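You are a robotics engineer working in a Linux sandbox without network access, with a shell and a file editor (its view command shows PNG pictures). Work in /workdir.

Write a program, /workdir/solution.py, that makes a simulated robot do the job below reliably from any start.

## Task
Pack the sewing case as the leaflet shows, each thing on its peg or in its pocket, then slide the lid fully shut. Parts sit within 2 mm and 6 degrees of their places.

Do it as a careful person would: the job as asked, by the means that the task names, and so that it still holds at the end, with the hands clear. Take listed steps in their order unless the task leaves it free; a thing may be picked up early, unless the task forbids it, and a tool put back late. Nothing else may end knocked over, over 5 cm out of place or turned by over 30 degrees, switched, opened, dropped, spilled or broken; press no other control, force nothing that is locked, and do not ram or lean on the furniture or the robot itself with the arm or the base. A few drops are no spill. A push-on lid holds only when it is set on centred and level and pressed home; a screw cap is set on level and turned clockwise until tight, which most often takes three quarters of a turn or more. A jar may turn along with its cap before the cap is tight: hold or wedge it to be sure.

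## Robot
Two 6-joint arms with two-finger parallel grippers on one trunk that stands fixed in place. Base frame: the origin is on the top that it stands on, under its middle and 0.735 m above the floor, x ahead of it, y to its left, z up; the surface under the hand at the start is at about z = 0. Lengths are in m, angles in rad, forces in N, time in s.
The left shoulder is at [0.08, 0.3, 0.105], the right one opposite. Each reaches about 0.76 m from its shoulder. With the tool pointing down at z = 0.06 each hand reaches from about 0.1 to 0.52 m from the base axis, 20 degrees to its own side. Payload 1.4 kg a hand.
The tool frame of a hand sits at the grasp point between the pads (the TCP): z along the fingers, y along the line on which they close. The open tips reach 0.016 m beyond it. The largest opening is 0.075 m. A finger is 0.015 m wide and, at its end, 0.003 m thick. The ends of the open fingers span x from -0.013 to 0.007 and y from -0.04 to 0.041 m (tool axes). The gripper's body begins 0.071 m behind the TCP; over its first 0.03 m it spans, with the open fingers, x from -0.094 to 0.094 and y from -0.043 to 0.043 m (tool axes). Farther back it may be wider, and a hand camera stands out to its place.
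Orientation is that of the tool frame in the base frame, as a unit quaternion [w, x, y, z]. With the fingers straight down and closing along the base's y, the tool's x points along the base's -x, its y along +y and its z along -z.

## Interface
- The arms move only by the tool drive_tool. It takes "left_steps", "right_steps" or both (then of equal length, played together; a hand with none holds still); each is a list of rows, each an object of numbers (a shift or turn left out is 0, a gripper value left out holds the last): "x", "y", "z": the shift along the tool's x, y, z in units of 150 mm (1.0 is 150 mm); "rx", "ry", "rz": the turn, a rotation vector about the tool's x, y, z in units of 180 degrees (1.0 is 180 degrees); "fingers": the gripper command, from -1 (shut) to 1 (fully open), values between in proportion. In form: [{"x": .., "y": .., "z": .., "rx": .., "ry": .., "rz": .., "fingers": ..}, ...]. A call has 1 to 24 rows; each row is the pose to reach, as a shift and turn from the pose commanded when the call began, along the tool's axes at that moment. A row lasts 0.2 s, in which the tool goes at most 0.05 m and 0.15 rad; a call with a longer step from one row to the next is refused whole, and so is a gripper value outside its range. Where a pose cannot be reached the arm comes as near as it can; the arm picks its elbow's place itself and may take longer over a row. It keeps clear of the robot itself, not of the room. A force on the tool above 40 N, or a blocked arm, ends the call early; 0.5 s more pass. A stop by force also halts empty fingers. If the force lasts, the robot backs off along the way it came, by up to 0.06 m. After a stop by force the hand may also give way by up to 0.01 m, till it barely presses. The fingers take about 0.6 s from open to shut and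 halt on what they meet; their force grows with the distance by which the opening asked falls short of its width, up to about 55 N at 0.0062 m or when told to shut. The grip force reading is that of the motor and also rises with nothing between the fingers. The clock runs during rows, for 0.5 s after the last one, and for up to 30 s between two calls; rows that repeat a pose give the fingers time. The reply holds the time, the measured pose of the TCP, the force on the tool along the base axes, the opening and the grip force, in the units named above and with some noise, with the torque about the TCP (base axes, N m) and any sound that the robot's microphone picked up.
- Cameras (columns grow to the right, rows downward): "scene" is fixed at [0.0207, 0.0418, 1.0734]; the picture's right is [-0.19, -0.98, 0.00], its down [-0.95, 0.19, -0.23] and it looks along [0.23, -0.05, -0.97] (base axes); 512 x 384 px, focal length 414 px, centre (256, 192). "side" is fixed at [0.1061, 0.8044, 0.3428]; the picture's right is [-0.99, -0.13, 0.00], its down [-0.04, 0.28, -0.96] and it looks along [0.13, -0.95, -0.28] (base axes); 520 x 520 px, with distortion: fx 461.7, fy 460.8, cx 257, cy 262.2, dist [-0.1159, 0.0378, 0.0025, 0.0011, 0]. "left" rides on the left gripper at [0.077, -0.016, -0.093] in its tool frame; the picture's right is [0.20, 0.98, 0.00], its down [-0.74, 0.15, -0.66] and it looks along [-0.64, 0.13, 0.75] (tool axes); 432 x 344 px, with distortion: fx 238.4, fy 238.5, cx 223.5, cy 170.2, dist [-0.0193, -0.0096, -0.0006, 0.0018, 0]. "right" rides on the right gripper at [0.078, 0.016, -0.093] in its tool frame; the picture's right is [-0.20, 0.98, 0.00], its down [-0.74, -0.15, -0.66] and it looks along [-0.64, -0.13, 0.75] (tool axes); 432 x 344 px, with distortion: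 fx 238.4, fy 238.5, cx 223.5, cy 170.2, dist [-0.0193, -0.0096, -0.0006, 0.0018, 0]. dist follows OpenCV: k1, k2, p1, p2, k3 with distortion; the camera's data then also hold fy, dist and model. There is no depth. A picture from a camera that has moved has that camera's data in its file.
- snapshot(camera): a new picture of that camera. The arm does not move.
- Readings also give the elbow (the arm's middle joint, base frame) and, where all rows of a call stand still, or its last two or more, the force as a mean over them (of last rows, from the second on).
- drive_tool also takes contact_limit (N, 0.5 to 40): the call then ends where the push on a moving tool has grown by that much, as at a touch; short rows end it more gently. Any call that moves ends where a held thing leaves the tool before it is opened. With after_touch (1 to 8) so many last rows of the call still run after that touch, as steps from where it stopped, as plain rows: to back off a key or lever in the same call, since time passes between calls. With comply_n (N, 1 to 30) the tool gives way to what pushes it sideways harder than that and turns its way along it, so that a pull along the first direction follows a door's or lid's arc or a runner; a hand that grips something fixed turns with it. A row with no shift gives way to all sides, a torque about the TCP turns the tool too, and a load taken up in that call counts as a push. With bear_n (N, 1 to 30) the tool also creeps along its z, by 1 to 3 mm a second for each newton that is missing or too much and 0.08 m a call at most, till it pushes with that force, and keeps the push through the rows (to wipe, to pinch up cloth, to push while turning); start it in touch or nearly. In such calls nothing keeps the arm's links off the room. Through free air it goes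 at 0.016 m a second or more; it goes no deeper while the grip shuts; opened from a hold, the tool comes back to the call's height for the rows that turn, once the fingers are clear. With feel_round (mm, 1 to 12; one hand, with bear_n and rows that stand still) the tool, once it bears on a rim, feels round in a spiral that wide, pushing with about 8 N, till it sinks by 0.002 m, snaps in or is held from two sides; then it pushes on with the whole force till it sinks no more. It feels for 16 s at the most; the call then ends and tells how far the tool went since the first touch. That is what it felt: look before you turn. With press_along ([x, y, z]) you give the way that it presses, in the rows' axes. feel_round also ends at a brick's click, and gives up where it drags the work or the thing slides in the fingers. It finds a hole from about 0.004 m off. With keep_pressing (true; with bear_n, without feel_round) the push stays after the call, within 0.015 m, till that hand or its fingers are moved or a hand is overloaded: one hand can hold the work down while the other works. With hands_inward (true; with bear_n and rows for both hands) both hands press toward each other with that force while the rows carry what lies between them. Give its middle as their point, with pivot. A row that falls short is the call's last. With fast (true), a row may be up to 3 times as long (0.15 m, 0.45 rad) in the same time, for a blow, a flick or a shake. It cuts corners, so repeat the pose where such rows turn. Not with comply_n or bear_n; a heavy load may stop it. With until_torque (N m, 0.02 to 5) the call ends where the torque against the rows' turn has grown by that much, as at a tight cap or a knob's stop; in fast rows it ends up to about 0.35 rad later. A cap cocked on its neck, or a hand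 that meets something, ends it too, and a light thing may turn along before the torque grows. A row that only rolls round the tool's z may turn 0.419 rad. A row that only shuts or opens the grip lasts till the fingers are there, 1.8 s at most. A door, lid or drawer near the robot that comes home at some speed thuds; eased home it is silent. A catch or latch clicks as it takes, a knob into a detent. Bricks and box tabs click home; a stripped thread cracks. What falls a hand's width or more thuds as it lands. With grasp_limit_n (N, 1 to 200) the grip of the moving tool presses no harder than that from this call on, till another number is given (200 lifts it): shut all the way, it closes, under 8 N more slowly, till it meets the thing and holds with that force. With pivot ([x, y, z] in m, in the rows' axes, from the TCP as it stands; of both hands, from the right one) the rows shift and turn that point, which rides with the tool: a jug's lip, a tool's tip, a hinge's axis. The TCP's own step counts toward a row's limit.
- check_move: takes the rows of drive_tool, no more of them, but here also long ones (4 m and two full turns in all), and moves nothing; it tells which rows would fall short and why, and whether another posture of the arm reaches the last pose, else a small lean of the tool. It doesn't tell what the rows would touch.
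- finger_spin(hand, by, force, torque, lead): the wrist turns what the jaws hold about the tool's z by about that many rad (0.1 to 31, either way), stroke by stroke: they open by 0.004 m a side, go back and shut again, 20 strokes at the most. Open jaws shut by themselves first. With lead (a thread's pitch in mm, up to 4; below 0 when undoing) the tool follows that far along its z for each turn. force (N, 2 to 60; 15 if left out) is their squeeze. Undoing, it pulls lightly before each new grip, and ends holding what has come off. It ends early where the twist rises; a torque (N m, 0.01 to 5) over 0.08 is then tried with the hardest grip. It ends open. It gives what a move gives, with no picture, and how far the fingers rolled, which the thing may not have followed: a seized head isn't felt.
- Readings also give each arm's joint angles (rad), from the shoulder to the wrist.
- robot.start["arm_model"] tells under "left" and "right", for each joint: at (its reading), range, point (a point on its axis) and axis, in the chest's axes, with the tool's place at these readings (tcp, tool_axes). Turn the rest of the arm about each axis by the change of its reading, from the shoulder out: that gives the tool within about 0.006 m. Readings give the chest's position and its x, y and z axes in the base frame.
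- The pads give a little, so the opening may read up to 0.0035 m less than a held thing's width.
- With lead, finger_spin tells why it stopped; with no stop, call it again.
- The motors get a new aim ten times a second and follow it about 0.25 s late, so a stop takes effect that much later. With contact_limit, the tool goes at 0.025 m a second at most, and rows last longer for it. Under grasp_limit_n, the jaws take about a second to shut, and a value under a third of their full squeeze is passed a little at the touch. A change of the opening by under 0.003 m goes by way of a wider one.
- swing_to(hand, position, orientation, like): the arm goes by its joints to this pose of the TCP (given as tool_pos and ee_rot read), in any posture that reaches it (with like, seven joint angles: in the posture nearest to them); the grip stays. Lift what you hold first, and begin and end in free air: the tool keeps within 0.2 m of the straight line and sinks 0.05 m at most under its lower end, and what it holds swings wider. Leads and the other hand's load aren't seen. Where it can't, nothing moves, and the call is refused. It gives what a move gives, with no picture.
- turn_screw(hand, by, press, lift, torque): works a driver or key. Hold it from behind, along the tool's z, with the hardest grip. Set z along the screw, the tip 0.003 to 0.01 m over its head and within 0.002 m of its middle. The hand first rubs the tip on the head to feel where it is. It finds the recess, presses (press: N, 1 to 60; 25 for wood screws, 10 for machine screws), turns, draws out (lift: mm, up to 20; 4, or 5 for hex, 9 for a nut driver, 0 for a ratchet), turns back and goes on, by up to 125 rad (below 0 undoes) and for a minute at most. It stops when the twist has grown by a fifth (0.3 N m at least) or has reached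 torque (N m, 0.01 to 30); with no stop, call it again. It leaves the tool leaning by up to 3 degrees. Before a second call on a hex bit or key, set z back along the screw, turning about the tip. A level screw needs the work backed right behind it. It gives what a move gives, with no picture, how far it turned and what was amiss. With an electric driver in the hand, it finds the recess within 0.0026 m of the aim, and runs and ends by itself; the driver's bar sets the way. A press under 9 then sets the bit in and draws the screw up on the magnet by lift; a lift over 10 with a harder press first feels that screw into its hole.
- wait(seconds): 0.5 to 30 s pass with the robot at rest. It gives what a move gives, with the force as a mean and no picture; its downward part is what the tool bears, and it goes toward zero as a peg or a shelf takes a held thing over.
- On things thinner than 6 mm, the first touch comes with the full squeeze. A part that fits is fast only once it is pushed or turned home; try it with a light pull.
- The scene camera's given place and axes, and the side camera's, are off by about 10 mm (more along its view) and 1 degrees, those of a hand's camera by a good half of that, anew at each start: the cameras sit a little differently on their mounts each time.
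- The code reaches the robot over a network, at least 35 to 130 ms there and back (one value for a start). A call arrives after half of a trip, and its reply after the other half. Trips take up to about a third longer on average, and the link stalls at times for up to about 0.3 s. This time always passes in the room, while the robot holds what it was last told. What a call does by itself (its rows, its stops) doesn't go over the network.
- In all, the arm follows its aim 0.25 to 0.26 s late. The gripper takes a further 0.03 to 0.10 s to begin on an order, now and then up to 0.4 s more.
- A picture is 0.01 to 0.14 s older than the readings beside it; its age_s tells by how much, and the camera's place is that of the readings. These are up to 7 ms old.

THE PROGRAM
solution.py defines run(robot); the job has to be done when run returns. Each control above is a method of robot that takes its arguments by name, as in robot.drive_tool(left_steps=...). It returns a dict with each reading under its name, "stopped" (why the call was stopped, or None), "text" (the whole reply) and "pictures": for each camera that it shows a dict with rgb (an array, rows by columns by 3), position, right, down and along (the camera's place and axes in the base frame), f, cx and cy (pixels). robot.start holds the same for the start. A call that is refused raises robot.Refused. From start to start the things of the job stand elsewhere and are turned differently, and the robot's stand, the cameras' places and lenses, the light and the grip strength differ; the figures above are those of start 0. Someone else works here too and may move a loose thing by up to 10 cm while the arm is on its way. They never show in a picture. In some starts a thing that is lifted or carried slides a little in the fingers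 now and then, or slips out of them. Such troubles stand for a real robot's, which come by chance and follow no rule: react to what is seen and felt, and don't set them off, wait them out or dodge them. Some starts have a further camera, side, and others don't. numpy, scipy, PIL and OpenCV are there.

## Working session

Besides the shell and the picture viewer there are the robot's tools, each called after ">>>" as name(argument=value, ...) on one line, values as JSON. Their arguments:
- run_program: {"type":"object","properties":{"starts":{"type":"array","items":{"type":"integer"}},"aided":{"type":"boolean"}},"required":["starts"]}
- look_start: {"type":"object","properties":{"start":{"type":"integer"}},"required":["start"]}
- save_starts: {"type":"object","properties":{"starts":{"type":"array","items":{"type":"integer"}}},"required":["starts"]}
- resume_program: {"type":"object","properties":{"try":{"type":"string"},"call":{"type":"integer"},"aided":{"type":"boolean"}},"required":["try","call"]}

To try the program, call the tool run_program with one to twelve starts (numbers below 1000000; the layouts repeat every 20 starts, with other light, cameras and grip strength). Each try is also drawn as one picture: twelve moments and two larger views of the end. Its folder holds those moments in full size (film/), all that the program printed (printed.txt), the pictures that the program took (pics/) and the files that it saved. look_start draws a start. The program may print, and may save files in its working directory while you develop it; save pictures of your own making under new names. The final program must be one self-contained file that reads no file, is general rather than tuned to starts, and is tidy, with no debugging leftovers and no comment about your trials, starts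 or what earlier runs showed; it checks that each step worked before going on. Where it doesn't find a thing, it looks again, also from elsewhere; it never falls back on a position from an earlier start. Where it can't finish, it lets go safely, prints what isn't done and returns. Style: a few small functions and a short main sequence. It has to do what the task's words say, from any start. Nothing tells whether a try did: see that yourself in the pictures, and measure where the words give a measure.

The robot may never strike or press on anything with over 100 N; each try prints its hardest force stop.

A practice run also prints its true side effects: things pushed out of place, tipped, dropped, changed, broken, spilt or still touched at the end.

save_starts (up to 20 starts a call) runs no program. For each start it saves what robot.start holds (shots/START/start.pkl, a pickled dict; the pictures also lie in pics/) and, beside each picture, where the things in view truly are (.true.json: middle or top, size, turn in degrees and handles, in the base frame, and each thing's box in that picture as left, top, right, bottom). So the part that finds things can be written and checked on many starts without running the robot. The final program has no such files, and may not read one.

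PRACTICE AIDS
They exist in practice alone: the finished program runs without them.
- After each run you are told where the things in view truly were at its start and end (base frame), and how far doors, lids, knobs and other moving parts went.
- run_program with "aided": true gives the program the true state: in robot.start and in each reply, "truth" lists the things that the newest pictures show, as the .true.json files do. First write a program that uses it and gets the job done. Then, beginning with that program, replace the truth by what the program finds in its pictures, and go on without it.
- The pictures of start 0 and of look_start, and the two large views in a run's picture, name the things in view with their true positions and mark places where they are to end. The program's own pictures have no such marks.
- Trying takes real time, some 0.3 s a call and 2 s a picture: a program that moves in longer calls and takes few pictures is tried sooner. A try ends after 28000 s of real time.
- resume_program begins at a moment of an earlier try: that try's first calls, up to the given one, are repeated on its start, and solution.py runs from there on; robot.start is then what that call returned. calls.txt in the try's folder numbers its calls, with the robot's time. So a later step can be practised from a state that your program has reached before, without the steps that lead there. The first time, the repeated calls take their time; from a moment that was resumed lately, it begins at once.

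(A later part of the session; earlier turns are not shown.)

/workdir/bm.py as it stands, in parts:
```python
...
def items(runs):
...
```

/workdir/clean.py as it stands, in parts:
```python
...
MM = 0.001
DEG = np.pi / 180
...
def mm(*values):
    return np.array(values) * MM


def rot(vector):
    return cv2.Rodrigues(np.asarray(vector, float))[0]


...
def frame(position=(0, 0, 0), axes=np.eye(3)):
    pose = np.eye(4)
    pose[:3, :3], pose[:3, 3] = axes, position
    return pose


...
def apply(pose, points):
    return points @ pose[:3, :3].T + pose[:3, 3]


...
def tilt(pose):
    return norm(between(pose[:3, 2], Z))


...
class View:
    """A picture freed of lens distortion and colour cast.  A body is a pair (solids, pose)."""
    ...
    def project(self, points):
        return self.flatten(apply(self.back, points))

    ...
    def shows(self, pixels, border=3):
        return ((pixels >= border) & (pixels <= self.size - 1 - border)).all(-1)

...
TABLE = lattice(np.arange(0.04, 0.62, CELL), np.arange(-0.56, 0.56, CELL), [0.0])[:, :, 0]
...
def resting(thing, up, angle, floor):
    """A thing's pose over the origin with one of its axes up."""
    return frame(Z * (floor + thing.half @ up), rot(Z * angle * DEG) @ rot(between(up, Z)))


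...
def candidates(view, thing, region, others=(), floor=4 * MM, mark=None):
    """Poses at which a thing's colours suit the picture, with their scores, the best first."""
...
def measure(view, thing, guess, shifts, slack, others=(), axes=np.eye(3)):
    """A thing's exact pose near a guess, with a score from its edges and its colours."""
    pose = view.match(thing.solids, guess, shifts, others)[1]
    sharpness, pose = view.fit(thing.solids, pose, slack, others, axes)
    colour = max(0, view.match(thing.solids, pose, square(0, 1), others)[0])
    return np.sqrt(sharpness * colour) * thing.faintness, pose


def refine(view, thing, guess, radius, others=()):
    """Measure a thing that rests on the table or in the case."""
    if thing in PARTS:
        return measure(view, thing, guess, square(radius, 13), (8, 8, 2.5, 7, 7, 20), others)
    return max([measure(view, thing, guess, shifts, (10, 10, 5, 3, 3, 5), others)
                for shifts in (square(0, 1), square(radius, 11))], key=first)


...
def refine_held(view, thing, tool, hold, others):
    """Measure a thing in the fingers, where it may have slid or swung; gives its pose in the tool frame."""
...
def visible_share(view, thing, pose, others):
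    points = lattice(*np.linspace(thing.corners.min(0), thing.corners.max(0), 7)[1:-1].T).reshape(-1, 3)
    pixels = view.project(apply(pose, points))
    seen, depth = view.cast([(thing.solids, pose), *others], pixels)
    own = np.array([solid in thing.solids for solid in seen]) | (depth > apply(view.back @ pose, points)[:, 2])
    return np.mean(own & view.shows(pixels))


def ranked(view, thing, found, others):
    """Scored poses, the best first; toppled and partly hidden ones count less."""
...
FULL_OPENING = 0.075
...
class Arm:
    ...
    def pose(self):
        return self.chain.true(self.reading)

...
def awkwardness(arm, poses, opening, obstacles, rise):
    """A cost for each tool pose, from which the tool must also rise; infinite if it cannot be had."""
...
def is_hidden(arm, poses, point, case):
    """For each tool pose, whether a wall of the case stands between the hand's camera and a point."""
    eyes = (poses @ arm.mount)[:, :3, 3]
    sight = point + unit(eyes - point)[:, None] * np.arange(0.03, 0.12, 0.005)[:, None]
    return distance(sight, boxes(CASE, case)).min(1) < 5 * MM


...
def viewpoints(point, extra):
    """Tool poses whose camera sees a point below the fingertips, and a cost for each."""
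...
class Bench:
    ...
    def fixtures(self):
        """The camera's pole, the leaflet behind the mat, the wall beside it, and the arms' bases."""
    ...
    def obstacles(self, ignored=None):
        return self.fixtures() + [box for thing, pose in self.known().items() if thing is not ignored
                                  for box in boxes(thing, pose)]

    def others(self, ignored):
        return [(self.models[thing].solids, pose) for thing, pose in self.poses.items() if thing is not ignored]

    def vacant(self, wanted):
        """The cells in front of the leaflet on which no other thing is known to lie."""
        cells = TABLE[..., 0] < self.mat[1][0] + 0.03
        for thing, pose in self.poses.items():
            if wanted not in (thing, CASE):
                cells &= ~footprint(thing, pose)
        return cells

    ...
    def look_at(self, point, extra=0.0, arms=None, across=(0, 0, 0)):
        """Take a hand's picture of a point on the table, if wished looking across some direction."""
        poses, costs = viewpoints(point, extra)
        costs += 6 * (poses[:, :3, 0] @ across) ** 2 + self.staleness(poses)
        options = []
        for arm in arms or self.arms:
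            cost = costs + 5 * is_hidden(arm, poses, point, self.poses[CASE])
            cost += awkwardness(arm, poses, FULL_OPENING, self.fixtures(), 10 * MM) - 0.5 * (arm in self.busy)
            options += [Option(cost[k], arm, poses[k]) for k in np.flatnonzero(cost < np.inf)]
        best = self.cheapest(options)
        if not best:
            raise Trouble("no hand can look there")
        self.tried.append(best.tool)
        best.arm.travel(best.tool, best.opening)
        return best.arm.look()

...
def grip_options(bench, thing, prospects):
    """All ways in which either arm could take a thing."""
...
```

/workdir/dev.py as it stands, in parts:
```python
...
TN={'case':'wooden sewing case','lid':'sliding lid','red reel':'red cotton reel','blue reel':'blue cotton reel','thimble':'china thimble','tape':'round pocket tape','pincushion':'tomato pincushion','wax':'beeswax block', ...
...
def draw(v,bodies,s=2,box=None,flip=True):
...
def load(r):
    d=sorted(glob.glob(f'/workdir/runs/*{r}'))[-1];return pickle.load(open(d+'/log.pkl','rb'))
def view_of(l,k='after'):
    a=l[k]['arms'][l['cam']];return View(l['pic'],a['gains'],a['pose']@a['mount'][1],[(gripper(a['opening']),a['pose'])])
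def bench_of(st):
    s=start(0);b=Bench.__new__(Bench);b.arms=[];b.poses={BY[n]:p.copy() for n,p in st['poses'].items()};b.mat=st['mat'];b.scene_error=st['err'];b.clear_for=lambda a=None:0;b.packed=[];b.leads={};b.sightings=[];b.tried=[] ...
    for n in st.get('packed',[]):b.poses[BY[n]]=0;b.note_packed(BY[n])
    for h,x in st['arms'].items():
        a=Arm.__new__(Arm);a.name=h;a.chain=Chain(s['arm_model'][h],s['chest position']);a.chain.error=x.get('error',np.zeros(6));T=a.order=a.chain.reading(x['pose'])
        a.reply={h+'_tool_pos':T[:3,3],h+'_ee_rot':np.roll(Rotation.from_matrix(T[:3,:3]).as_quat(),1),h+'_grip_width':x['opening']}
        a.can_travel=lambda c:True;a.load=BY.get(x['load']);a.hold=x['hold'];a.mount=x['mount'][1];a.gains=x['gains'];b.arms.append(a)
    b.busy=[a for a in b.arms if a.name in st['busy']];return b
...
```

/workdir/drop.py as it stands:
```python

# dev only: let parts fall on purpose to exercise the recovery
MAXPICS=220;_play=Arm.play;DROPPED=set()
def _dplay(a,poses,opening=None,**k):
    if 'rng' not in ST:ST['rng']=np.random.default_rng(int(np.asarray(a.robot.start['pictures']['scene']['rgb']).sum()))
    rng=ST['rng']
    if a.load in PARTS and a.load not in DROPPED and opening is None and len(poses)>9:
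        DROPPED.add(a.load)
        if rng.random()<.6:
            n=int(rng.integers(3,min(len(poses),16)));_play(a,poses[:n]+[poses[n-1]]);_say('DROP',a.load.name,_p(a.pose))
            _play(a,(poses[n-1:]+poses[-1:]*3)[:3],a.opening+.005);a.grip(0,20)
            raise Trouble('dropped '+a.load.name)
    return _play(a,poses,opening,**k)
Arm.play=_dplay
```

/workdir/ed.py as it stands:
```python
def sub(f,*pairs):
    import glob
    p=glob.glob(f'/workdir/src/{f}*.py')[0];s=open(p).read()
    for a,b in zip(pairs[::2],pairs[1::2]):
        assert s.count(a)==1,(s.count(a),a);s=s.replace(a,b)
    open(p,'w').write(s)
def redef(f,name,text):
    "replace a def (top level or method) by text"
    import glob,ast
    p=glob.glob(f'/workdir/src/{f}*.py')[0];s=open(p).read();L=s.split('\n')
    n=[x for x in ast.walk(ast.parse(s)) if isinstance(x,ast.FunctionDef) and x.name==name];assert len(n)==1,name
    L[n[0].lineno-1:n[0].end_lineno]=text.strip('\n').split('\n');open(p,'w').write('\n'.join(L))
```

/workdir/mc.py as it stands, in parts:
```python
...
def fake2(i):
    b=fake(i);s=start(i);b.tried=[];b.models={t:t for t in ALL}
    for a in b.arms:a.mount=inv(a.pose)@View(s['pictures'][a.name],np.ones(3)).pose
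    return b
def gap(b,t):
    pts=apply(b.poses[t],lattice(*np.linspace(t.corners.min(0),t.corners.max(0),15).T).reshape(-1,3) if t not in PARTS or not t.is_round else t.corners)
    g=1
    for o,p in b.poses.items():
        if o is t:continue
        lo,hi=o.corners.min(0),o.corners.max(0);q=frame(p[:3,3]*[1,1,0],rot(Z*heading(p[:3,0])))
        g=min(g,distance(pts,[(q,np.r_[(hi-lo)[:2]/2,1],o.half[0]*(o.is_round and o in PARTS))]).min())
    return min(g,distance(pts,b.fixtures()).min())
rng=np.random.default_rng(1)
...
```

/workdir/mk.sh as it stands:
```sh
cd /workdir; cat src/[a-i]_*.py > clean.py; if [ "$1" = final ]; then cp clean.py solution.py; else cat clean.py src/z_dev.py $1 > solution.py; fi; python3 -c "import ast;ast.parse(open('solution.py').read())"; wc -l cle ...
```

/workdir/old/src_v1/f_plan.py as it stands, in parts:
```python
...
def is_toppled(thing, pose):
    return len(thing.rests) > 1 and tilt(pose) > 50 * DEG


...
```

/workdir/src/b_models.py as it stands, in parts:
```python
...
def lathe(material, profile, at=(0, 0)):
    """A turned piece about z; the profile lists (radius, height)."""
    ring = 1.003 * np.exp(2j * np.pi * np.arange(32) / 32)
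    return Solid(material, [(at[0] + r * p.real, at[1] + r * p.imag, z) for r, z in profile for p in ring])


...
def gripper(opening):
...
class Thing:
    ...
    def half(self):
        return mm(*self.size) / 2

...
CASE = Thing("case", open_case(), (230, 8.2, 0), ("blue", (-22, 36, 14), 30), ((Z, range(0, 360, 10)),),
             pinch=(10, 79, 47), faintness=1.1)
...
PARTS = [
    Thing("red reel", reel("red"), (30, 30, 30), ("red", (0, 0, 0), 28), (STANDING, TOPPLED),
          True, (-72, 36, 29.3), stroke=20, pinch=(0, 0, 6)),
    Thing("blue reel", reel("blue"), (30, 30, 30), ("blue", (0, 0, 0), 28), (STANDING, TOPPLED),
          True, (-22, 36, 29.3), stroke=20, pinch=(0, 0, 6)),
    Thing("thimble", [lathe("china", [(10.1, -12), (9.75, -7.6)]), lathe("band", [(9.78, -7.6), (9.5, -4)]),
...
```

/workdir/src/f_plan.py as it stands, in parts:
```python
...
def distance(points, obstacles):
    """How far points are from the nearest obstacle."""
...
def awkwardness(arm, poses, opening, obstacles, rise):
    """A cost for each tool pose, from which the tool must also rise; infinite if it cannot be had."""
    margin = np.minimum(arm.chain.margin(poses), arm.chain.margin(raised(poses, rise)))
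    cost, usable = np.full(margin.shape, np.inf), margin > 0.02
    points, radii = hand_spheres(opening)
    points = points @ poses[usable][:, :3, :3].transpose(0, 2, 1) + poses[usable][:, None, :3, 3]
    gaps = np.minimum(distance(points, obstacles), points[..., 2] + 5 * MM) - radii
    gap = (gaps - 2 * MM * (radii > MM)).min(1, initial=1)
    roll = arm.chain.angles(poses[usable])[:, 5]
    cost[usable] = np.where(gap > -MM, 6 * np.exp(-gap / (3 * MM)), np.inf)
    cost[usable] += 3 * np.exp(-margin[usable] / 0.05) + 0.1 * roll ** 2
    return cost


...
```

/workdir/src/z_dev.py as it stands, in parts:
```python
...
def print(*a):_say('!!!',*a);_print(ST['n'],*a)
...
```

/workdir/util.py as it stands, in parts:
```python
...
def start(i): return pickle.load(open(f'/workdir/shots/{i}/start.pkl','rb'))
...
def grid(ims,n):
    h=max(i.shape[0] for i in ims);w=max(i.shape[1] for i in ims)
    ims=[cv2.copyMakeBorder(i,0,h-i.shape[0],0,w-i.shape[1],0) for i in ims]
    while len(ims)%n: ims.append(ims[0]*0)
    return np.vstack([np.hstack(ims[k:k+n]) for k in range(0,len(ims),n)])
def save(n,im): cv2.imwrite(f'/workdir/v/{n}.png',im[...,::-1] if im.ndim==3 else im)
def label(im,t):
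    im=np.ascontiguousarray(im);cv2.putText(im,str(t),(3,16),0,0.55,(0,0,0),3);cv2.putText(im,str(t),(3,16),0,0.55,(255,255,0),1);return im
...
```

```bash
cd /workdir && cat sp.py; cat > t.py <<'E'
from dev import *
np.set_printoptions(precision=1,suppress=True)
for r,k in(('027_start60',26),('027_start60',47),('024_start59',1)):
    l=load(r)['log'][k];b=bench_of(l['after']);v=view_of(l);P=BY['blue reel'];o=b.others(P)
    near=norm(TABLE-v.pose[:3,3],axis=-1)<.33
    C=ranked(v,P,candidates(v,P,near&b.vacant(P),o),o);print(r,k,l['truth'][TN[P.name]]['centre'])
    for s,p in [c for c in C if tilt(c[1])<.1]+[c for c in C if tilt(c[1])>.1][:2]:
        s2,q=refine(v,P,p,.0018,o);print('  %.2f'%s,p[:3,3]*1000,'t%d'%(tilt(p)/DEG),'-> %.2f'%s2,q[:3,3]*1000,'t%d'%(tilt(q)/DEG),visible_share(v,P,q,o))
E
OMP_NUM_THREADS=1 python3 t.py
```

```text
# sp.py run:pic:thing ... : zoomed search results
from dev import *
ims=[]
for a in sys.argv[1:]:
    r,i,n=a.split(':');l=load(r)['log'][int(i)];t=[x for x in ALL if x.name.startswith(n)][0];v=view_of(l);b=bench_of(l['after'])
    near=norm(TABLE-v.pose[:3,3],axis=-1)<.33
    s,p=search(v,t,near&b.vacant(t),b.others(t));C=candidates(v,t,near&b.vacant(t),b.others(t))
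    if p is None:p=C[0][1]
    print(a,'%.2f'%s,(p[:3,3]*1000).round(),'t%.0f'%(tilt(p)/DEG),'colour %.2f'%v.match(t.solids,p,square(0,1),b.others(t))[0],['%.2f(%d,%d)'%(c[0],*c[1][:2,3]*1000) for c in C[:4]])
    im=support(v,t.solids,p,b.others(t),4);u=(v.size-1-v.project(p[:3,3])+.5)*4
    ims.append(label(cv2.getRectSubPix(im,(340,340),tuple(map(float,u))),a[9:]))
save('a',grid(ims,4))
027_start60 26 [0.502, -0.174, 0.021]
  0.21 [ 529.6 -137.6   19. ] t0 -> 0.19 [ 532.8 -138.    19.2] t0 1.0
  0.26 [ 518.4 -157.2   19. ] t89 -> 0.28 [ 516.  -159.2   18.5] t88 0.84
  0.25 [ 512.8 -157.2   19. ] t89 -> 0.30 [ 511.5 -158.9   18.7] t91 0.696
027_start60 47 [0.502, -0.174, 0.021]
  0.21 [ 530.4 -139.6   19. ] t0 -> 0.20 [ 532.5 -140.4   19.1] t4 1.0
  0.29 [ 513.6 -159.2   19. ] t89 -> 0.30 [ 513.4 -159.    18.8] t91 0.8
  0.28 [ 516.4 -159.2   19. ] t89 -> 0.30 [ 515.1 -159.7   18.9] t92 0.856
024_start59 1 [0.239, -0.115, 0.021]
  0.53 [234.  -87.2  19. ] t0 -> 0.51 [234.6 -90.3  16.6] t1 1.0
  0.37 [236.8 -84.4  19. ] t89 -> 0.31 [236.4 -83.2  19.9] t87 1.0
  0.35 [234.  -87.2  19. ] t89 -> 0.30 [235.8 -84.9  18.9] t91 1.0
```

```bash
cd /workdir && cat > t.py <<'E'
from mc import *
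np.set_printoptions(precision=2,suppress=True,linewidth=160)
R={};pic=start(0)['pictures']['left']
for i in(0,2,4,5,10,14,15):
    b=fake2(i);c=b.poses[CASE];b.poses={CASE:c}
    for n in range(14):
        P=PARTS[n%7]
        while 1:
            b.poses={CASE:c,P:frame(np.r_[apply(c,rng.uniform(-.17,.17,3))[:2],.006+P.half[2]],rot(Z*rng.uniform(0,3)))}
            if .008<gap(b,P)<.03 and b.poses[P][0,3]<.52:break
        xy=b.poses[P][:2,3]+rng.normal(size=2)*.005
        for name,extra,hs,w in(('now',.02,[20],5),('two',.02,[10,30],3),('three',.02,[0,12,24],2.5),('three0',0,[0,12,24],2.5),('three.01',0.01,[0,12,24],2.5)):
            poses,costs=viewpoints(np.r_[xy,.02],extra);best=(np.inf,)
            for a in b.arms:
                k=costs+awkwardness(a,poses,FULL_OPENING,b.fixtures(),.01)+sum(w*is_hidden(a,poses,np.r_[xy,h*MM],c) for h in hs)
                if k.min()<best[0]:best=k.min(),a,poses[k.argmin()]
            if len(best)<2:R.setdefault(name,[]).append(-1);continue
            v=View.__new__(View);v.focal=np.array([238.,238]);v.centre=np.array([220.,170]);v.size=np.array([432,344]);v.pose=best[2]@best[1].mount;v.back=inv(v.pose);v.blockers=[(gripper(.075),best[2])]
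            R.setdefault(name,[]).append(visible_share(v,P,b.poses[P],b.others(P)))
for k,x in R.items():print(k,np.mean(np.array(x)<.8).round(2),np.sort(x)[:12])
E
OMP_NUM_THREADS=1 timeout 500 python3 t.py
```

```text
now 0.01 [0.76 0.92 0.97 1.   1.   1.   1.   1.   1.   1.   1.   1.  ]
two 0.0 [0.92 1.   1.   1.   1.   1.   1.   1.   1.   1.   1.   1.  ]
three 0.0 [0.92 1.   1.   1.   1.   1.   1.   1.   1.   1.   1.   1.  ]
three0 0.0 [0.9 1.  1.  1.  1.  1.  1.  1.  1.  1.  1.  1. ]
three.01 0.0 [0.91 1.   1.   1.   1.   1.   1.   1.   1.   1.   1.   1.  ]
```

```bash
cd /workdir && python3 - <<'E'
s=open('t.py').read()
s=s.replace("for i in(0,2,4,5,10,14,15):\n    b=fake2(i);c=b.poses[CASE];","for i in(0,2,3,7):\n    b=fake2(i);c=b.poses[CASE];c[1,3]=rng.uniform(-.15,.05);")
s=s.replace("and b.poses[P][0,3]<.52","and .48<b.poses[P][0,3]<.52").replace(".008<gap",".005<gap").replace("P=PARTS[n%7]","P=PARTS[n%3]")
open('t.py','w').write(s)
E
OMP_NUM_THREADS=1 timeout 500 python3 t.py
```

```text
now 0.02 [0.78 0.82 0.85 0.88 0.91 0.92 0.94 0.97 0.98 0.98 1.   1.  ]
two 0.0 [0.92 0.94 0.97 0.98 1.   1.   1.   1.   1.   1.   1.   1.  ]
three 0.0 [0.92 0.94 0.95 0.97 0.98 1.   1.   1.   1.   1.   1.   1.  ]
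three0 0.0 [0.92 0.94 0.96 0.98 1.   1.   1.   1.   1.   1.   1.   1.  ]
three.01 0.0 [0.92 0.92 0.94 0.97 0.98 1.   1.   1.   1.   1.   1.   1.  ]
```

```bash
cd /workdir && python3 - <<'E'
from ed import *
sub('g_',"""            cost = costs + 5 * is_hidden(arm, poses, point, self.poses[CASE])
""","""            cost = costs + sum(3 * is_hidden(arm, poses, point + Z * up, self.poses[CASE]) for up in mm(-10, 10))
""")
E
sh mk.sh drop.py
```

```text
1649 clean.py
```

>>> run_program(starts=[60,90,77,74,76,78], aided=true)

```text
start 60: the program ran to its end; ended at 807 s after 482 calls; force stops 0; side effects: none; picture: runs/028_start60/film.png
truly, at the start (base frame, m): wooden sewing case middle [0.385, -0.033, 0.035], turned -90.0 degrees; red cotton reel middle [0.38, 0.231, 0.021], turned 157.0 degrees; blue cotton reel middle [0.502, -0.174, 0.021], turned 155.0 degrees; china thimble middle [0.407, 0.167, 0.018], turned 82.0 degrees; tomato pincushion middle [0.185, 0.162, 0.021], turned 155.0 degrees; round pocket tape middle [0.177, -0.328, 0.014], turned 10.0 degrees; beeswax block middle [0.391, 0.307, 0.017], turned -52.0 degrees; green needle case middle [0.25, -0.023, 0.014], turned 177.0 degrees; sliding lid middle [0.328, -0.399, 0.019], turned 91.0 degrees; sewing case project board middle [0.355, -0.063, 0.003], turned -90.0 degrees; sewing case leaflet middle [0.643, -0.121, 0.133], turned -90.0 degrees
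truly, at the end (base frame, m): wooden sewing case middle [0.385, -0.033, 0.035], turned -90.0 degrees; red cotton reel middle [0.421, 0.04, 0.035], turned -103.0 degrees; blue cotton reel middle [0.421, -0.01, 0.035], turned 173.0 degrees; china thimble middle [0.426, -0.052, 0.032], turned 10.0 degrees; tomato pincushion middle [0.407, -0.095, 0.029], turned -165.0 degrees; round pocket tape middle [0.357, 0.031, 0.023], turned -5.0 degrees; beeswax block middle [0.38, -0.032, 0.026], turned -89.0 degrees; green needle case middle [0.34, -0.069, 0.022], turned -162.0 degrees; sliding lid middle [0.385, -0.037, 0.066], turned 90.0 degrees; folded pink t-shirt middle [0.247, 0.745, 0.031], turned -89.0 degrees; folded pink t-shirt middle [0.25, 0.749, 0.01], turned -91.0 degrees; sewing case project board middle [0.355, -0.063, 0.003], turned -90.0 degrees
44 Trying again: dropped red reel
97 Trying again: dropped blue reel
185 Trying again: dropped tape
241 Trying again: the right arm stopped: stopped in row 7 (right hand): the held thing left the tool; the commanded pose is now the measured one
305 Trying again: dropped wax
397 Trying again: dropped needle case

start 90: the program ran to its end; ended at 231 s after 135 calls; force stops 0; side effects: none; picture: runs/028_start90/film.png
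truly, at the start (base frame, m): wooden sewing case middle [0.39, -0.015, 0.035], turned 0.0 degrees; red cotton reel middle [0.345, 0.291, 0.021], turned -156.0 degrees; blue cotton reel middle [0.2, -0.048, 0.021], turned -91.0 degrees; china thimble middle [0.345, 0.111, 0.018], turned 79.0 degrees; tomato pincushion middle [0.212, 0.185, 0.023], turned 128.0 degrees; round pocket tape middle [0.251, -0.237, 0.017], turned 61.0 degrees; beeswax block middle [0.122, 0.039, 0.014], turned -118.0 degrees; green needle case middle [0.25, 0.03, 0.014], turned 159.0 degrees; sliding lid middle [0.398, -0.298, 0.019], turned 105.0 degrees; sewing case project board middle [0.355, -0.01, 0.003], turned -90.0 degrees; sewing case leaflet middle [0.637, -0.059, 0.133], turned -88.0 degrees
truly, at the end (base frame, m): wooden sewing case middle [0.39, -0.015, 0.035], turned 0.0 degrees; red cotton reel middle [0.318, 0.021, 0.035], turned -171.0 degrees; blue cotton reel middle [0.257, -0.03, 0.021], turned -90.0 degrees; china thimble middle [0.345, 0.111, 0.018], turned 79.0 degrees; tomato pincushion middle [0.212, 0.185, 0.023], turned 128.0 degrees; round pocket tape middle [0.251, -0.237, 0.017], turned 61.0 degrees; beeswax block middle [0.122, 0.039, 0.014], turned -118.0 degrees; green needle case middle [0.25, 0.03, 0.014], turned 14.0 degrees; sliding lid middle [0.398, -0.298, 0.019], turned 105.0 degrees; sewing case project board middle [0.355, -0.01, 0.003], turned -90.0 degrees
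70 Trying again: dropped blue reel
76 Trying again: no hand can take the blue reel
82 Trying again: no hand can take the blue reel
88 Trying again: no hand can take the blue reel
95 Trying again: no hand can take the blue reel
101 Trying again: no hand can take the blue reel
107 Trying again: no hand can take the blue reel
113 Trying again: no hand can take the blue reel
124 Trying again: no hand can take the blue reel
133 Trying again: no hand can take the blue reel
133 Stopped because the blue reel would not go into its place. Not in place: blue reel, thimble, tape, pincushion, wax, needle case, lid.

start 77: the program ran to its end; ended at 714 s after 376 calls; force stops 0; side effects: none; picture: runs/028_start77/film.png
truly, at the start (base frame, m): wooden sewing case middle [0.391, -0.011, 0.035], turned 0.0 degrees; red cotton reel middle [0.197, 0.276, 0.015], turned 28.0 degrees; blue cotton reel middle [0.282, -0.465, 0.021], turned -86.0 degrees; china thimble middle [0.295, 0.117, 0.018], turned 7.0 degrees; tomato pincushion middle [0.232, 0.165, 0.023], turned 108.0 degrees; round pocket tape middle [0.222, -0.412, 0.017], turned 76.0 degrees; beeswax block middle [0.53, 0.162, 0.014], turned -125.0 degrees; green needle case middle [0.246, -0.093, 0.014], turned -152.0 degrees; sliding lid middle [0.403, -0.417, 0.019], turned -88.0 degrees; sewing case project board middle [0.352, -0.13, 0.003], turned -88.0 degrees; sewing case leaflet middle [0.635, -0.11, 0.133], turned -90.0 degrees; folded pink t-shirt middle [0.247, 0.695, 0.031], turned -89.0 degrees
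truly, at the end (base frame, m): wooden sewing case middle [0.391, -0.011, 0.035], turned 0.0 degrees; red cotton reel middle [0.319, 0.024, 0.035], turned 60.0 degrees; blue cotton reel middle [0.369, 0.024, 0.035], turned 41.0 degrees; china thimble middle [0.389, 0.045, 0.032], turned -68.0 degrees; tomato pincushion middle [0.232, 0.165, 0.023], turned 108.0 degrees; round pocket tape middle [0.222, -0.412, 0.017], turned 76.0 degrees; beeswax block middle [0.53, 0.162, 0.014], turned -125.0 degrees; green needle case middle [0.246, -0.093, 0.014], turned -152.0 degrees; sliding lid middle [0.403, -0.417, 0.019], turned -88.0 degrees; folded pink t-shirt middle [0.247, 0.695, 0.031], turned -89.0 degrees; sewing case project board middle [0.352, -0.13, 0.003], turned -88.0 degrees
107 Trying again: dropped thimble
156 Trying again: no hand can take the thimble
165 Trying again: no hand can take the thimble
175 Trying again: no hand can take the thimble
186 Trying again: no hand can take the thimble
222 Trying again: the fingers missed the thimble
281 Trying again: no hand can take the thimble
299 Trying again: no hand can take the thimble
354 Trying again: no hand can take the thimble
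375 Trying again: no hand can take the thimble
375 Stopped because the thimble would not go into its place. Not in place: thimble, tape, pincushion, wax, needle case, lid.

start 74: the program ran to its end; ended at 720 s after 438 calls; force stops 0; side effects: sc needles is still touched; sc needles does not stay where it was left; picture: runs/028_start74/film.png
truly, at the start (base frame, m): wooden sewing case middle [0.415, -0.2, 0.035], turned -99.0 degrees; red cotton reel middle [0.302, 0.248, 0.019], turned 118.0 degrees; blue cotton reel middle [0.124, -0.031, 0.015], turned 177.0 degrees; china thimble middle [0.267, 0.167, 0.018], turned -74.0 degrees; tomato pincushion middle [0.349, 0.046, 0.023], turned -164.0 degrees; round pocket tape middle [0.204, -0.141, 0.017], turned -86.0 degrees; beeswax block middle [0.36, 0.309, 0.014], turned -49.0 degrees; green needle case middle [0.25, -0.07, 0.014], turned 157.0 degrees; sliding lid middle [0.427, -0.439, 0.019], turned 173.0 degrees; sewing case project board middle [0.355, -0.11, 0.003], turned -90.0 degrees; sewing case leaflet middle [0.647, -0.1, 0.133], turned -91.0 degrees; folded pink t-shirt middle [0.247, 0.695, 0.031], turned -89.0 degrees; folded pink t-shirt middle [0.25, 0.699, 0.01], turned -91.0 degrees
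truly, at the end (base frame, m): wooden sewing case middle [0.415, -0.2, 0.035], turned -99.0 degrees; red cotton reel middle [0.463, -0.135, 0.035], turned 124.0 degrees; blue cotton reel middle [0.454, -0.184, 0.035], turned 90.0 degrees; china thimble middle [0.452, -0.226, 0.032], turned -130.0 degrees; tomato pincushion middle [0.427, -0.264, 0.029], turned -150.0 degrees; round pocket tape middle [0.398, -0.132, 0.023], turned 119.0 degrees; beeswax block middle [0.409, -0.199, 0.026], turned -99.0 degrees; green needle case middle [0.367, -0.225, 0.058], turned 167.0 degrees; sliding lid middle [0.427, -0.439, 0.019], turned 173.0 degrees; sewing case project board middle [0.355, -0.11, 0.003], turned -90.0 degrees; sewing case leaflet middle [0.647, -0.1, 0.133], turned -91.0 degrees; folded pink t-shirt middle [0.247, 0.695, 0.031], turned -89.0 degrees; folded pink t-shirt middle [0.25, 0.699, 0.01], turned -91.0 degrees
41 Trying again: dropped red reel
132 Trying again: dropped thimble
184 Trying again: dropped tape
204 Trying again: the tape is not over its place
243 Trying again: the tape is not over its place
309 Trying again: dropped pincushion
419 Trying again: dropped needle case
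438 Trying again: there is no room to set the needle case down
438 Trying again: there is no room to set the needle case down
438 Trying again: there is no room to set the needle case down
438 Trying again: there is no room to set the needle case down
438 Trying again: there is no room to set the needle case down
438 Trying again: there is no room to set the needle case down
438 Trying again: there is no room to set the needle case down
438 Trying again: there is no room to set the needle case down
438 Trying again: there is no room to set the needle case down
438 Stopped because the needle case would not go into its place. Not in place: needle case, lid.
438 The hands could not be cleared: there is no room to set the needle case down

start 76: the program ran to its end; ended at 1534 s after 868 calls; force stops 0; side effects: none; picture: runs/028_start76/film.png
truly, at the start (base frame, m): wooden sewing case middle [0.385, 0.02, 0.035], turned -90.0 degrees; red cotton reel middle [0.226, 0.131, 0.021], turned -56.0 degrees; blue cotton reel middle [0.251, -0.137, 0.021], turned -32.0 degrees; china thimble middle [0.479, 0.179, 0.018], turned -173.0 degrees; tomato pincushion middle [0.379, 0.348, 0.021], turned 118.0 degrees; round pocket tape middle [0.145, -0.005, 0.011], turned -40.0 degrees; beeswax block middle [0.481, 0.304, 0.02], turned -159.0 degrees; green needle case middle [0.25, 0.03, 0.014], turned -176.0 degrees; sliding lid middle [0.415, -0.238, 0.019], turned -90.0 degrees; sewing case project board middle [0.355, -0.01, 0.003], turned -90.0 degrees; sewing case leaflet middle [0.637, -0.064, 0.133], turned -90.0 degrees
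truly, at the end (base frame, m): wooden sewing case middle [0.385, 0.02, 0.035], turned -90.0 degrees; red cotton reel middle [0.421, 0.092, 0.035], turned -160.0 degrees; blue cotton reel middle [0.421, 0.042, 0.035], turned 74.0 degrees; china thimble middle [0.464, 0.103, 0.076], turned 177.0 degrees; tomato pincushion middle [0.379, 0.348, 0.021], turned 118.0 degrees; round pocket tape middle [0.145, -0.005, 0.011], turned -40.0 degrees; beeswax block middle [0.481, 0.304, 0.02], turned -159.0 degrees; green needle case middle [0.25, 0.03, 0.014], turned -174.0 degrees; sliding lid middle [0.415, -0.238, 0.019], turned -90.0 degrees; folded pink t-shirt middle [0.247, 0.795, 0.031], turned -89.0 degrees; folded pink t-shirt middle [0.25, 0.799, 0.01], turned -91.0 degrees
43 Trying again: dropped red reel
90 Trying again: dropped blue reel
141 Trying again: dropped thimble
393 Trying again: the fingers missed the thimble
558 Trying again: the thimble does not stay where it was seen
568 Trying again: no hand can take the thimble
740 Trying again: no hand can take the thimble
785 Trying again: no hand can take the thimble
868 "text"]
                               ~~~~~~~~~~~~~~~~~~~~~^^^^^^^^^^^^^^^^^^^^^^^^^^^^^^^^^^^^^^^^^^^^
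  File "solution.py", line 1669, in f
    if len(LOG)>MAXPICS:raise SystemError('too many pictures')
                        ^^^^^^^^^^^^^^^^^^^^^^^^^^^^^^^^^^^^^^
SystemError: too many pictures

start 78: the program ran to its end; ended at 501 s after 296 calls; force stops 0; side effects: none; picture: runs/028_start78/film.png
truly, at the start (base frame, m): wooden sewing case middle [0.385, -0.03, 0.035], turned -90.0 degrees; red cotton reel middle [0.499, 0.307, 0.015], turned -179.0 degrees; blue cotton reel middle [0.222, -0.324, 0.021], turned 155.0 degrees; china thimble middle [0.252, 0.05, 0.018], turned -177.0 degrees; tomato pincushion middle [0.477, 0.233, 0.023], turned -20.0 degrees; round pocket tape middle [0.248, -0.122, 0.017], turned -103.0 degrees; beeswax block middle [0.222, 0.232, 0.02], turned 1.0 degrees; green needle case middle [0.25, -0.02, 0.014], turned -175.0 degrees; sliding lid middle [0.415, -0.288, 0.019], turned -90.0 degrees; sewing case project board middle [0.355, -0.06, 0.003], turned -90.0 degrees; sewing case leaflet middle [0.635, -0.042, 0.133], turned -92.0 degrees
truly, at the end (base frame, m): wooden sewing case middle [0.385, -0.03, 0.035], turned -90.0 degrees; red cotton reel middle [0.421, 0.042, 0.035], turned 108.0 degrees; blue cotton reel middle [0.384, -0.236, 0.026], turned -177.0 degrees; china thimble middle [0.252, 0.05, 0.018], turned -177.0 degrees; tomato pincushion middle [0.477, 0.233, 0.023], turned -20.0 degrees; round pocket tape middle [0.248, -0.122, 0.017], turned -103.0 degrees; beeswax block middle [0.222, 0.232, 0.02], turned 1.0 degrees; green needle case middle [0.25, -0.02, 0.014], turned -175.0 degrees; sliding lid middle [0.415, -0.288, 0.019], turned -90.0 degrees; folded pink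 t-shirt middle [0.247, 0.745, 0.031], turned -89.0 degrees; folded pink t-shirt middle [0.25, 0.749, 0.01], turned -91.0 degrees; sewing case project board middle [0.355, -0.06, 0.003], turned -90.0 degrees
81 Trying again: dropped blue reel
294 Stopped because the blue reel is nowhere to be seen. Not in place: blue reel, thimble, tape, pincushion, wax, needle case, lid.
```

```bash
cd /workdir && for s in 90 77; do grep -m1 -B6 "no hand can" runs/028_start$s/trace.txt | cut -c1-110 | grep -v cal; done; grep -m1 -B14 "no room" runs/028_start74/trace.txt | cut -c1-110| grep -v cal;  grep -B9 "not over its" runs/028_start74/trace.txt | cut -c1-110; cat show.py
```

```text
 73 locate blue reel
 76 pic 15 left
 76   track case True 0.57 [390.1 -16.4   5.6] h-1 t0.0
 76   spot blue reel True 0.70 [256.8 -28.8  20.9] h-90 t89.5
 76  no option of 0
 76 !!! Trying again: no hand can take the blue reel
153   track case True 0.58 [396.4 -12.7   2.1] h1 t0.1
156 pic 36 left
156   track case True 0.60 [386.4 -11.7   5.3] h0 t0.4
156   spot thimble True 0.58 [387.1  39.3  30.9] h-0 t1.4
156  no option of 0
156 !!! Trying again: no hand can take the thimble
422 locate needle case
425 pic 69 right
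425   track case True 0.55 [ 411.1 -202.     5.9] h-100 t0.2
425   spot needle case True 0.43 [ 364.6 -227.2   27.1] h82 t18.9
426  grip right [ 363.4 -226.9   39.5] h79 t7.2 open 25 cost 11.5
429 pic 70 right
429   track case True 0.61 [ 412.7 -201.9    5.8] h-100 t0.2
429   spot needle case True 0.60 [ 361.4 -223.9   27.6] h81 t9.0
430  grip right [ 362.3 -225.1   40. ] h81 t7.0 open 25 cost 8.8
435    settle 3 [ 0.3 -0.6  0.6]
436  took needle case w 15.4 [ 0.7 -0.  13.1] axis [-0.8 -0. ]
438 pic 71 right
438   held 0.76 [ 0.1 -0.3 15.1] axis [0.3 3.8]
438 !!! Trying again: there is no room to set the needle case down
193   track case True 0.56 [ 414.7 -198.6    5.6] h-101 t0.3
193   spot tape True 0.62 [ 311.9 -123.9   18.2] h-2 t0.8
194  grip right [ 307.5 -122.8   32. ] h165 t30.0 open 60 cost 1.2
197    settle 1 [-0.1  0.1 -0.5]
198  took tape w 43.0 [ 2.6 -0.  13.8] axis [-29.8  -0. ]
200 pic 36 right
200   held 0.56 [ 1.5  0.3 11.5] axis [-29.1  -0.7]
204 pic 37 right
204   held 0.46 [-9.4  0.3 23.4] axis [-65.   -1.2]
204 !!! Trying again: the tape is not over its place
--
222 pic 40 right
222   spot tape True 0.63 [426.4 122.8  20.7] h-2 t0.2
223  grip right [425.2 118.4  34.5] h-105 t30.0 open 60 cost 1.0
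236    settle 7 [-0.3 -0.3 -0.8]
237  took tape w 43.1 [ 2.2 -0.  13.7] axis [-29.7  -0. ]
239 pic 41 right
239   held 0.56 [ 1.2  0.1 12. ] axis [-27.6  -0.3]
243 pic 42 right
243   held 0.53 [-9.   0.1 22.9] axis [-65.8  -1.3]
243 !!! Trying again: the tape is not over its place
# show.py run scale cols idx...
from dev import *
L=load(sys.argv[1])['log'];s=float(sys.argv[2]);ims=[]
for i in [j for a in sys.argv[4:] for j in (range(int(a.split('-')[0]),int(a.split('-')[-1])+1))]:
    l=L[i]
    if l['cam']=='scene':im=cv2.resize(l['pic']['rgb'],(864,688))
    else:im=draw(view_of(l),bench_of(l['after']).others(None),2)
    ims.append(label(cv2.resize(im,None,fx=s/2,fy=s/2,interpolation=cv2.INTER_AREA),i))
save('a',grid(ims,int(sys.argv[3])))
```

```bash
cd /workdir && cat > sh2.py <<'E'
# sh2.py scale cols run:idx ...
from dev import *
s=float(sys.argv[1]);ims=[];C={}
for a in sys.argv[3:]:
    r,i=a.split(':');l=(C.get(r) or C.setdefault(r,load(r)['log']))[int(i)]
    im=cv2.resize(l['pic']['rgb'],(864,688)) if l['cam']=='scene' else draw(view_of(l),bench_of(l['after']).others(None),2)
    ims.append(label(cv2.resize(im,None,fx=s/2,fy=s/2,interpolation=cv2.INTER_AREA),a[-6:]))
save('a',grid(ims,int(sys.argv[2])))
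E
python3 sh2.py 1 3 028_start90:15 028_start77:36 028_start74:71 028_start74:36 028_start74:37 028_start74:42
```

```text
(no output)
```

View /workdir/v/a.png

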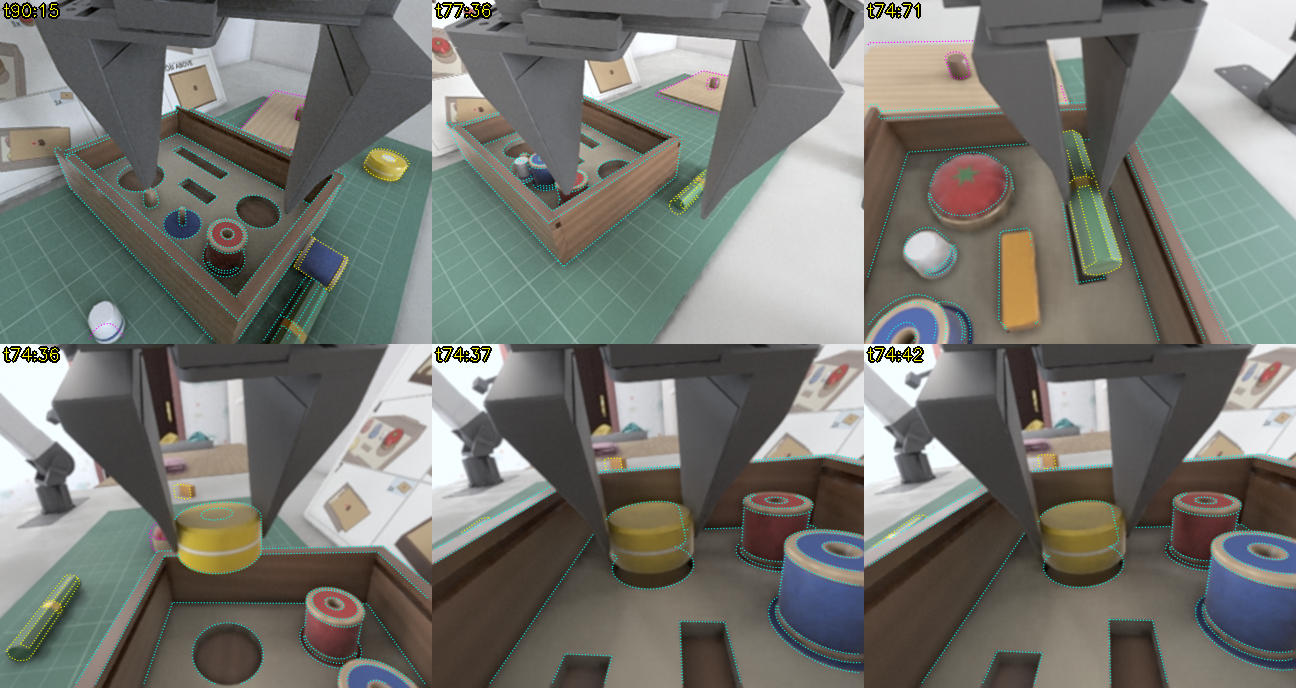

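```bash
cd /workdir && cat > mc2.py <<'E'
from mc import *
import dev,inspect as I_
src=open('src/f_plan.py').read()
def variant(g,styles):
    exec(src.replace('gap > -MM','gap > -%g*MM'%g),dev.__dict__);dev.STYLES=dev.STYLES+styles
V={'now':(1,[]),'g3':(3,[]),'g3+':(3,[(9,4,0,0),(11,6,0,90)]),'g3++':(3,[(9,4,0,0),(11,6,0,90),(11,5,35,0),(11,5,-35,0),(12,6,18,90),(12,6,-18,90)])}
S=[];inside=sys.argv[1]=='in'
for i in(0,4,5,10,14):
    b=fake2(i);c=b.poses[CASE]
    for n in range(28):
        P=PARTS[n%7];b.packed=PARTS[:n%7];up=P.rests[(n//7)%2 if len(P.rests)>1 else 0][0]
        for k in range(400):
            p=resting(P,up,rng.uniform(0,360),.02 if inside else .006);p[:2,3]=apply(c,rng.uniform(-1,1,3)*([.1,.07,0] if inside else .17))[:2];b.poses={CASE:c,P:p}
            pts=apply(p,np.vstack([P.corners*f for f in(0,.3,.6,1)]))
            if (distance(pts,b.obstacles(P)).min()>0 if inside else 0<gap(b,P)<.02 and p[0,3]<.45):S.append((b,list(b.packed),dict(b.poses),P));break
for name,v in V.items():
    variant(*v);bad=[]
    for b,pk,ps,P in S:
        b.packed,b.poses=pk,ps
        if not dev.grip_options(b,P,part_prospects):bad.append((b,pk,ps,P))
    print(sys.argv[1],name,len(bad),'of',len(S),' '.join(P.name[:3]+'*'*is_toppled(P,ps[P]).__int__() for _,_,ps,P in bad),flush=True);S=bad
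E
export OMP_NUM_THREADS=1; timeout 550 python3 mc2.py in > o1 2>&1 & timeout 550 python3 mc2.py out > o2 2>&1; wait; cat o1 o2 | cut -c1-300
cat > t.py <<'E'
from dev import *
ims=[]
for r in('027_start61','027_start62','027_start64','027_start65','023_start50','028_start74'):
    L=[l for l in load(r)['log'] if l['cam']!='scene' and l['after']['arms'][l['cam']]['load']=='tape']
    l=L[0];v=view_of(l);p=l['after']['poses']['tape'];u=(v.size-1-v.project(p[:3,3])+.5)*2
    im=draw(v,[([lathe('china',[(22,-1),(22,1)])],p)]*0,2);im=im.copy()
    for z in(-1,1):
        for q in (v.size-1-v.project(apply(p,lathe('china',[(22,z),(22,z+.01)]).corners))+.5)*2-.5:cv2.circle(im,tuple(np.round(q*16).astype(int)),12,(255,0,0),-1,cv2.LINE_AA,4)
    ims.append(cv2.getRectSubPix(im,(230,230),tuple(map(float,u))))
save('a',grid(ims,6))
E
python3 t.py
```

```text
in now 12 of 140 thi* blu nee wax thi* nee wax nee nee nee nee nee
in g3 8 of 12 thi* nee wax nee nee nee nee nee
in g3+ 8 of 8 thi* nee wax nee nee nee nee nee
in g3++ 7 of 8 nee wax nee nee nee nee nee
out now 2 of 140 blu* thi*
out g3 0 of 2 
out g3+ 0 of 0 
out g3++ 0 of 0 
```

View /workdir/v/a.png

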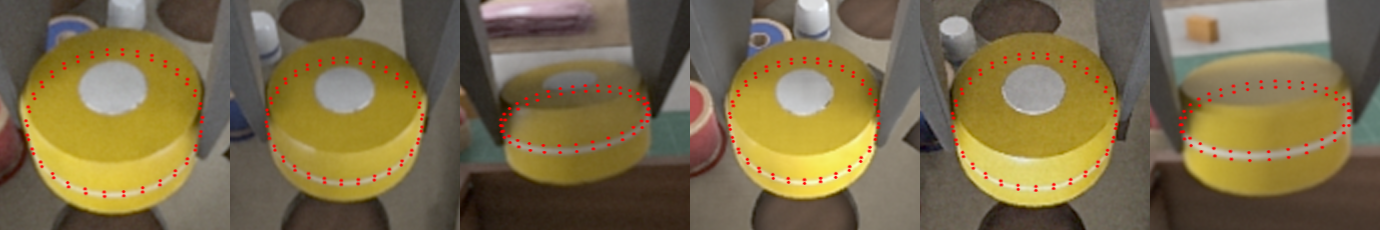

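```bash
cd /workdir && cat > t.py <<'E'
from dev import *
import dev
np.set_printoptions(precision=1,suppress=True)
for r in('028_start74','028_start60','028_start76','028_start77','028_start78'):
    L=load(r)['log'];print(r,{k[:6]:[int(x['tilt'])] for k,x in L[-1]['truth'].items() if k in TN.values() and x['tilt']>5})
for r,ks in(('028_start74',(37,42)),('027_start64',None)):
  L=load(r)['log']
  for k in ks or [i for i,l in enumerate(L) if l['cam']!='scene' and l['before']['arms'][l['cam']]['load']=='tape']:
    l=L[k];b=bench_of(l['before']);v=view_of(l,'before');a=l['before']['arms'][l['cam']];M=[]
    def mm_(*a,**k):M.append(measure(*a,**k));return M[-1]
    dev.measure=mm_;refine_held(v,BY['tape'],a['pose'],a['hold'],b.others(BY['tape']));print(r,k,['%.2f/%d'%(s,tilt(p)/DEG) for s,p in M])
E
python3 t.py
```

```text
028_start74 {'round ': [180], 'green ': [94]}
028_start60 {'green ': [90]}
028_start76 {'tomato': [12], 'green ': [90]}
028_start77 {'green ': [90]}
028_start78 {'green ': [90]}
028_start74 37 ['0.45/0', '0.32/9', '0.36/1', '0.36/19', '0.23/20', '0.46/36', '0.22/45']
028_start74 42 ['0.45/0', '0.31/9', '0.34/4', '0.38/25', '0.25/23', '0.53/37', '0.22/47']
027_start64 29 ['0.65/3']
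027_start64 30 ['0.51/1', '0.46/1', '0.46/1', '0.33/14', '0.24/25', '0.44/39', '0.20/45']
```

```bash
cd /workdir && cat > t.py <<'E'
from dev import *
ims=[]
for r in('028_start90','028_start60','028_start74','028_start76'):
    last=None
    for l in load(r)['log']:
        if l['cam']=='scene':continue
        for n in('red reel','blue reel'):
            x=l['truth'].get(TN[n])
            if x and x['tilt']>60 and n in l['after']['poses']:
                v=view_of(l);p=l['after']['poses'][n];q=v.project(p[:3,3])
                if not v.shows(q,20) or norm(v.pose[:3,3]-p[:3,3])>.28 or (last is not None and norm(v.pose-last)<.3):continue
                last=v.pose;u=(v.size-1-q+.5)*2;ims.append(label(cv2.getRectSubPix(draw(v,[],2),(150,150),tuple(map(float,u))),'%s %d'%(r[-2:],x['tilt'])))
print(len(ims));save('a',grid(ims[:16],8))
E
python3 t.py; cat hb.py; T=tape OMP_NUM_THREADS=1 python3 hb.py $(cat R2) 027_start6{1,2,3,4,5,6,7,8,9}
```

```text
10
# held-part benchmark: part-in-case error against truth (mm)
from dev import *
from multiprocessing import Pool
np.set_printoptions(precision=1,suppress=True,linewidth=200)
def job(r):
  out=[];hold=None;last=None
  for i,l in enumerate(load(r)['log']):
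    if l['cam']=='scene' or not l['truth']:continue
    a=l['after']['arms'][l['cam']];n=a['load']
    if n!=last:hold=l['before']['arms'][l['cam']]['hold']
    last=n
    if not n or BY[n] not in PARTS or os.environ.get('T','') not in n:continue
    t=BY[n];b=bench_of(l['after']);v=view_of(l);s,hold=refine_held(v,t,a['pose'],hold,b.others(t))
    if 'watch_load_and_case' not in l['why']:continue
    c=l['truth'][TN['case']];d=l['truth'][TN[n]];b.poses[t]=a['pose']@hold
    T=measure(v,b.models[CASE],b.poses[CASE],square(0,1),(9,9,5,3,3,5),b.others(CASE))[1]
    tr=rot(Z*c['yaw']*DEG).T@(np.array(d['centre'])-c['centre'])*1000+[0,0,29]
    e=(inv(T)@b.poses[t])[:3,3]*1000-tr;ray=T[:3,:3].T@unit((b.poses[t]-v.pose)[:3,3])
    out.append((n,r.split('start')[1],i,s,e@ray,norm(e-ray*(e@ray)),e[2]))
  return out
with Pool(2) as p:R=sum(p.map(job,sys.argv[1:],1),[])
for t in PARTS:
    Q=[r for r in R if r[0]==t.name]
    if Q:
        A=np.array([q[3:] for q in Q]);Q.sort(key=lambda q:-abs(q[4]-np.median(A[:,1])))
        print('%-11s'%t.name,len(Q),'score %.2f min %.2f'%(np.median(A[:,0]),A[:,0].min()),'ray %.1f sd %.1f  perp %.1f z %.1f'%(np.median(A[:,1]),A[:,1].std(),np.median(A[:,2]),np.median(A[:,3])),*['%s:%d=%.1f'%(q[1],q[2],q[4]) for q in Q[:6]])
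tape        52 score 0.67 min 0.00 ray 0.2 sd 1.0  perp 0.5 z -0.0 46:26=4.0 52:25=3.6 52:26=3.2 59:29=-2.3 42:25=-1.4 66:26=1.5
```

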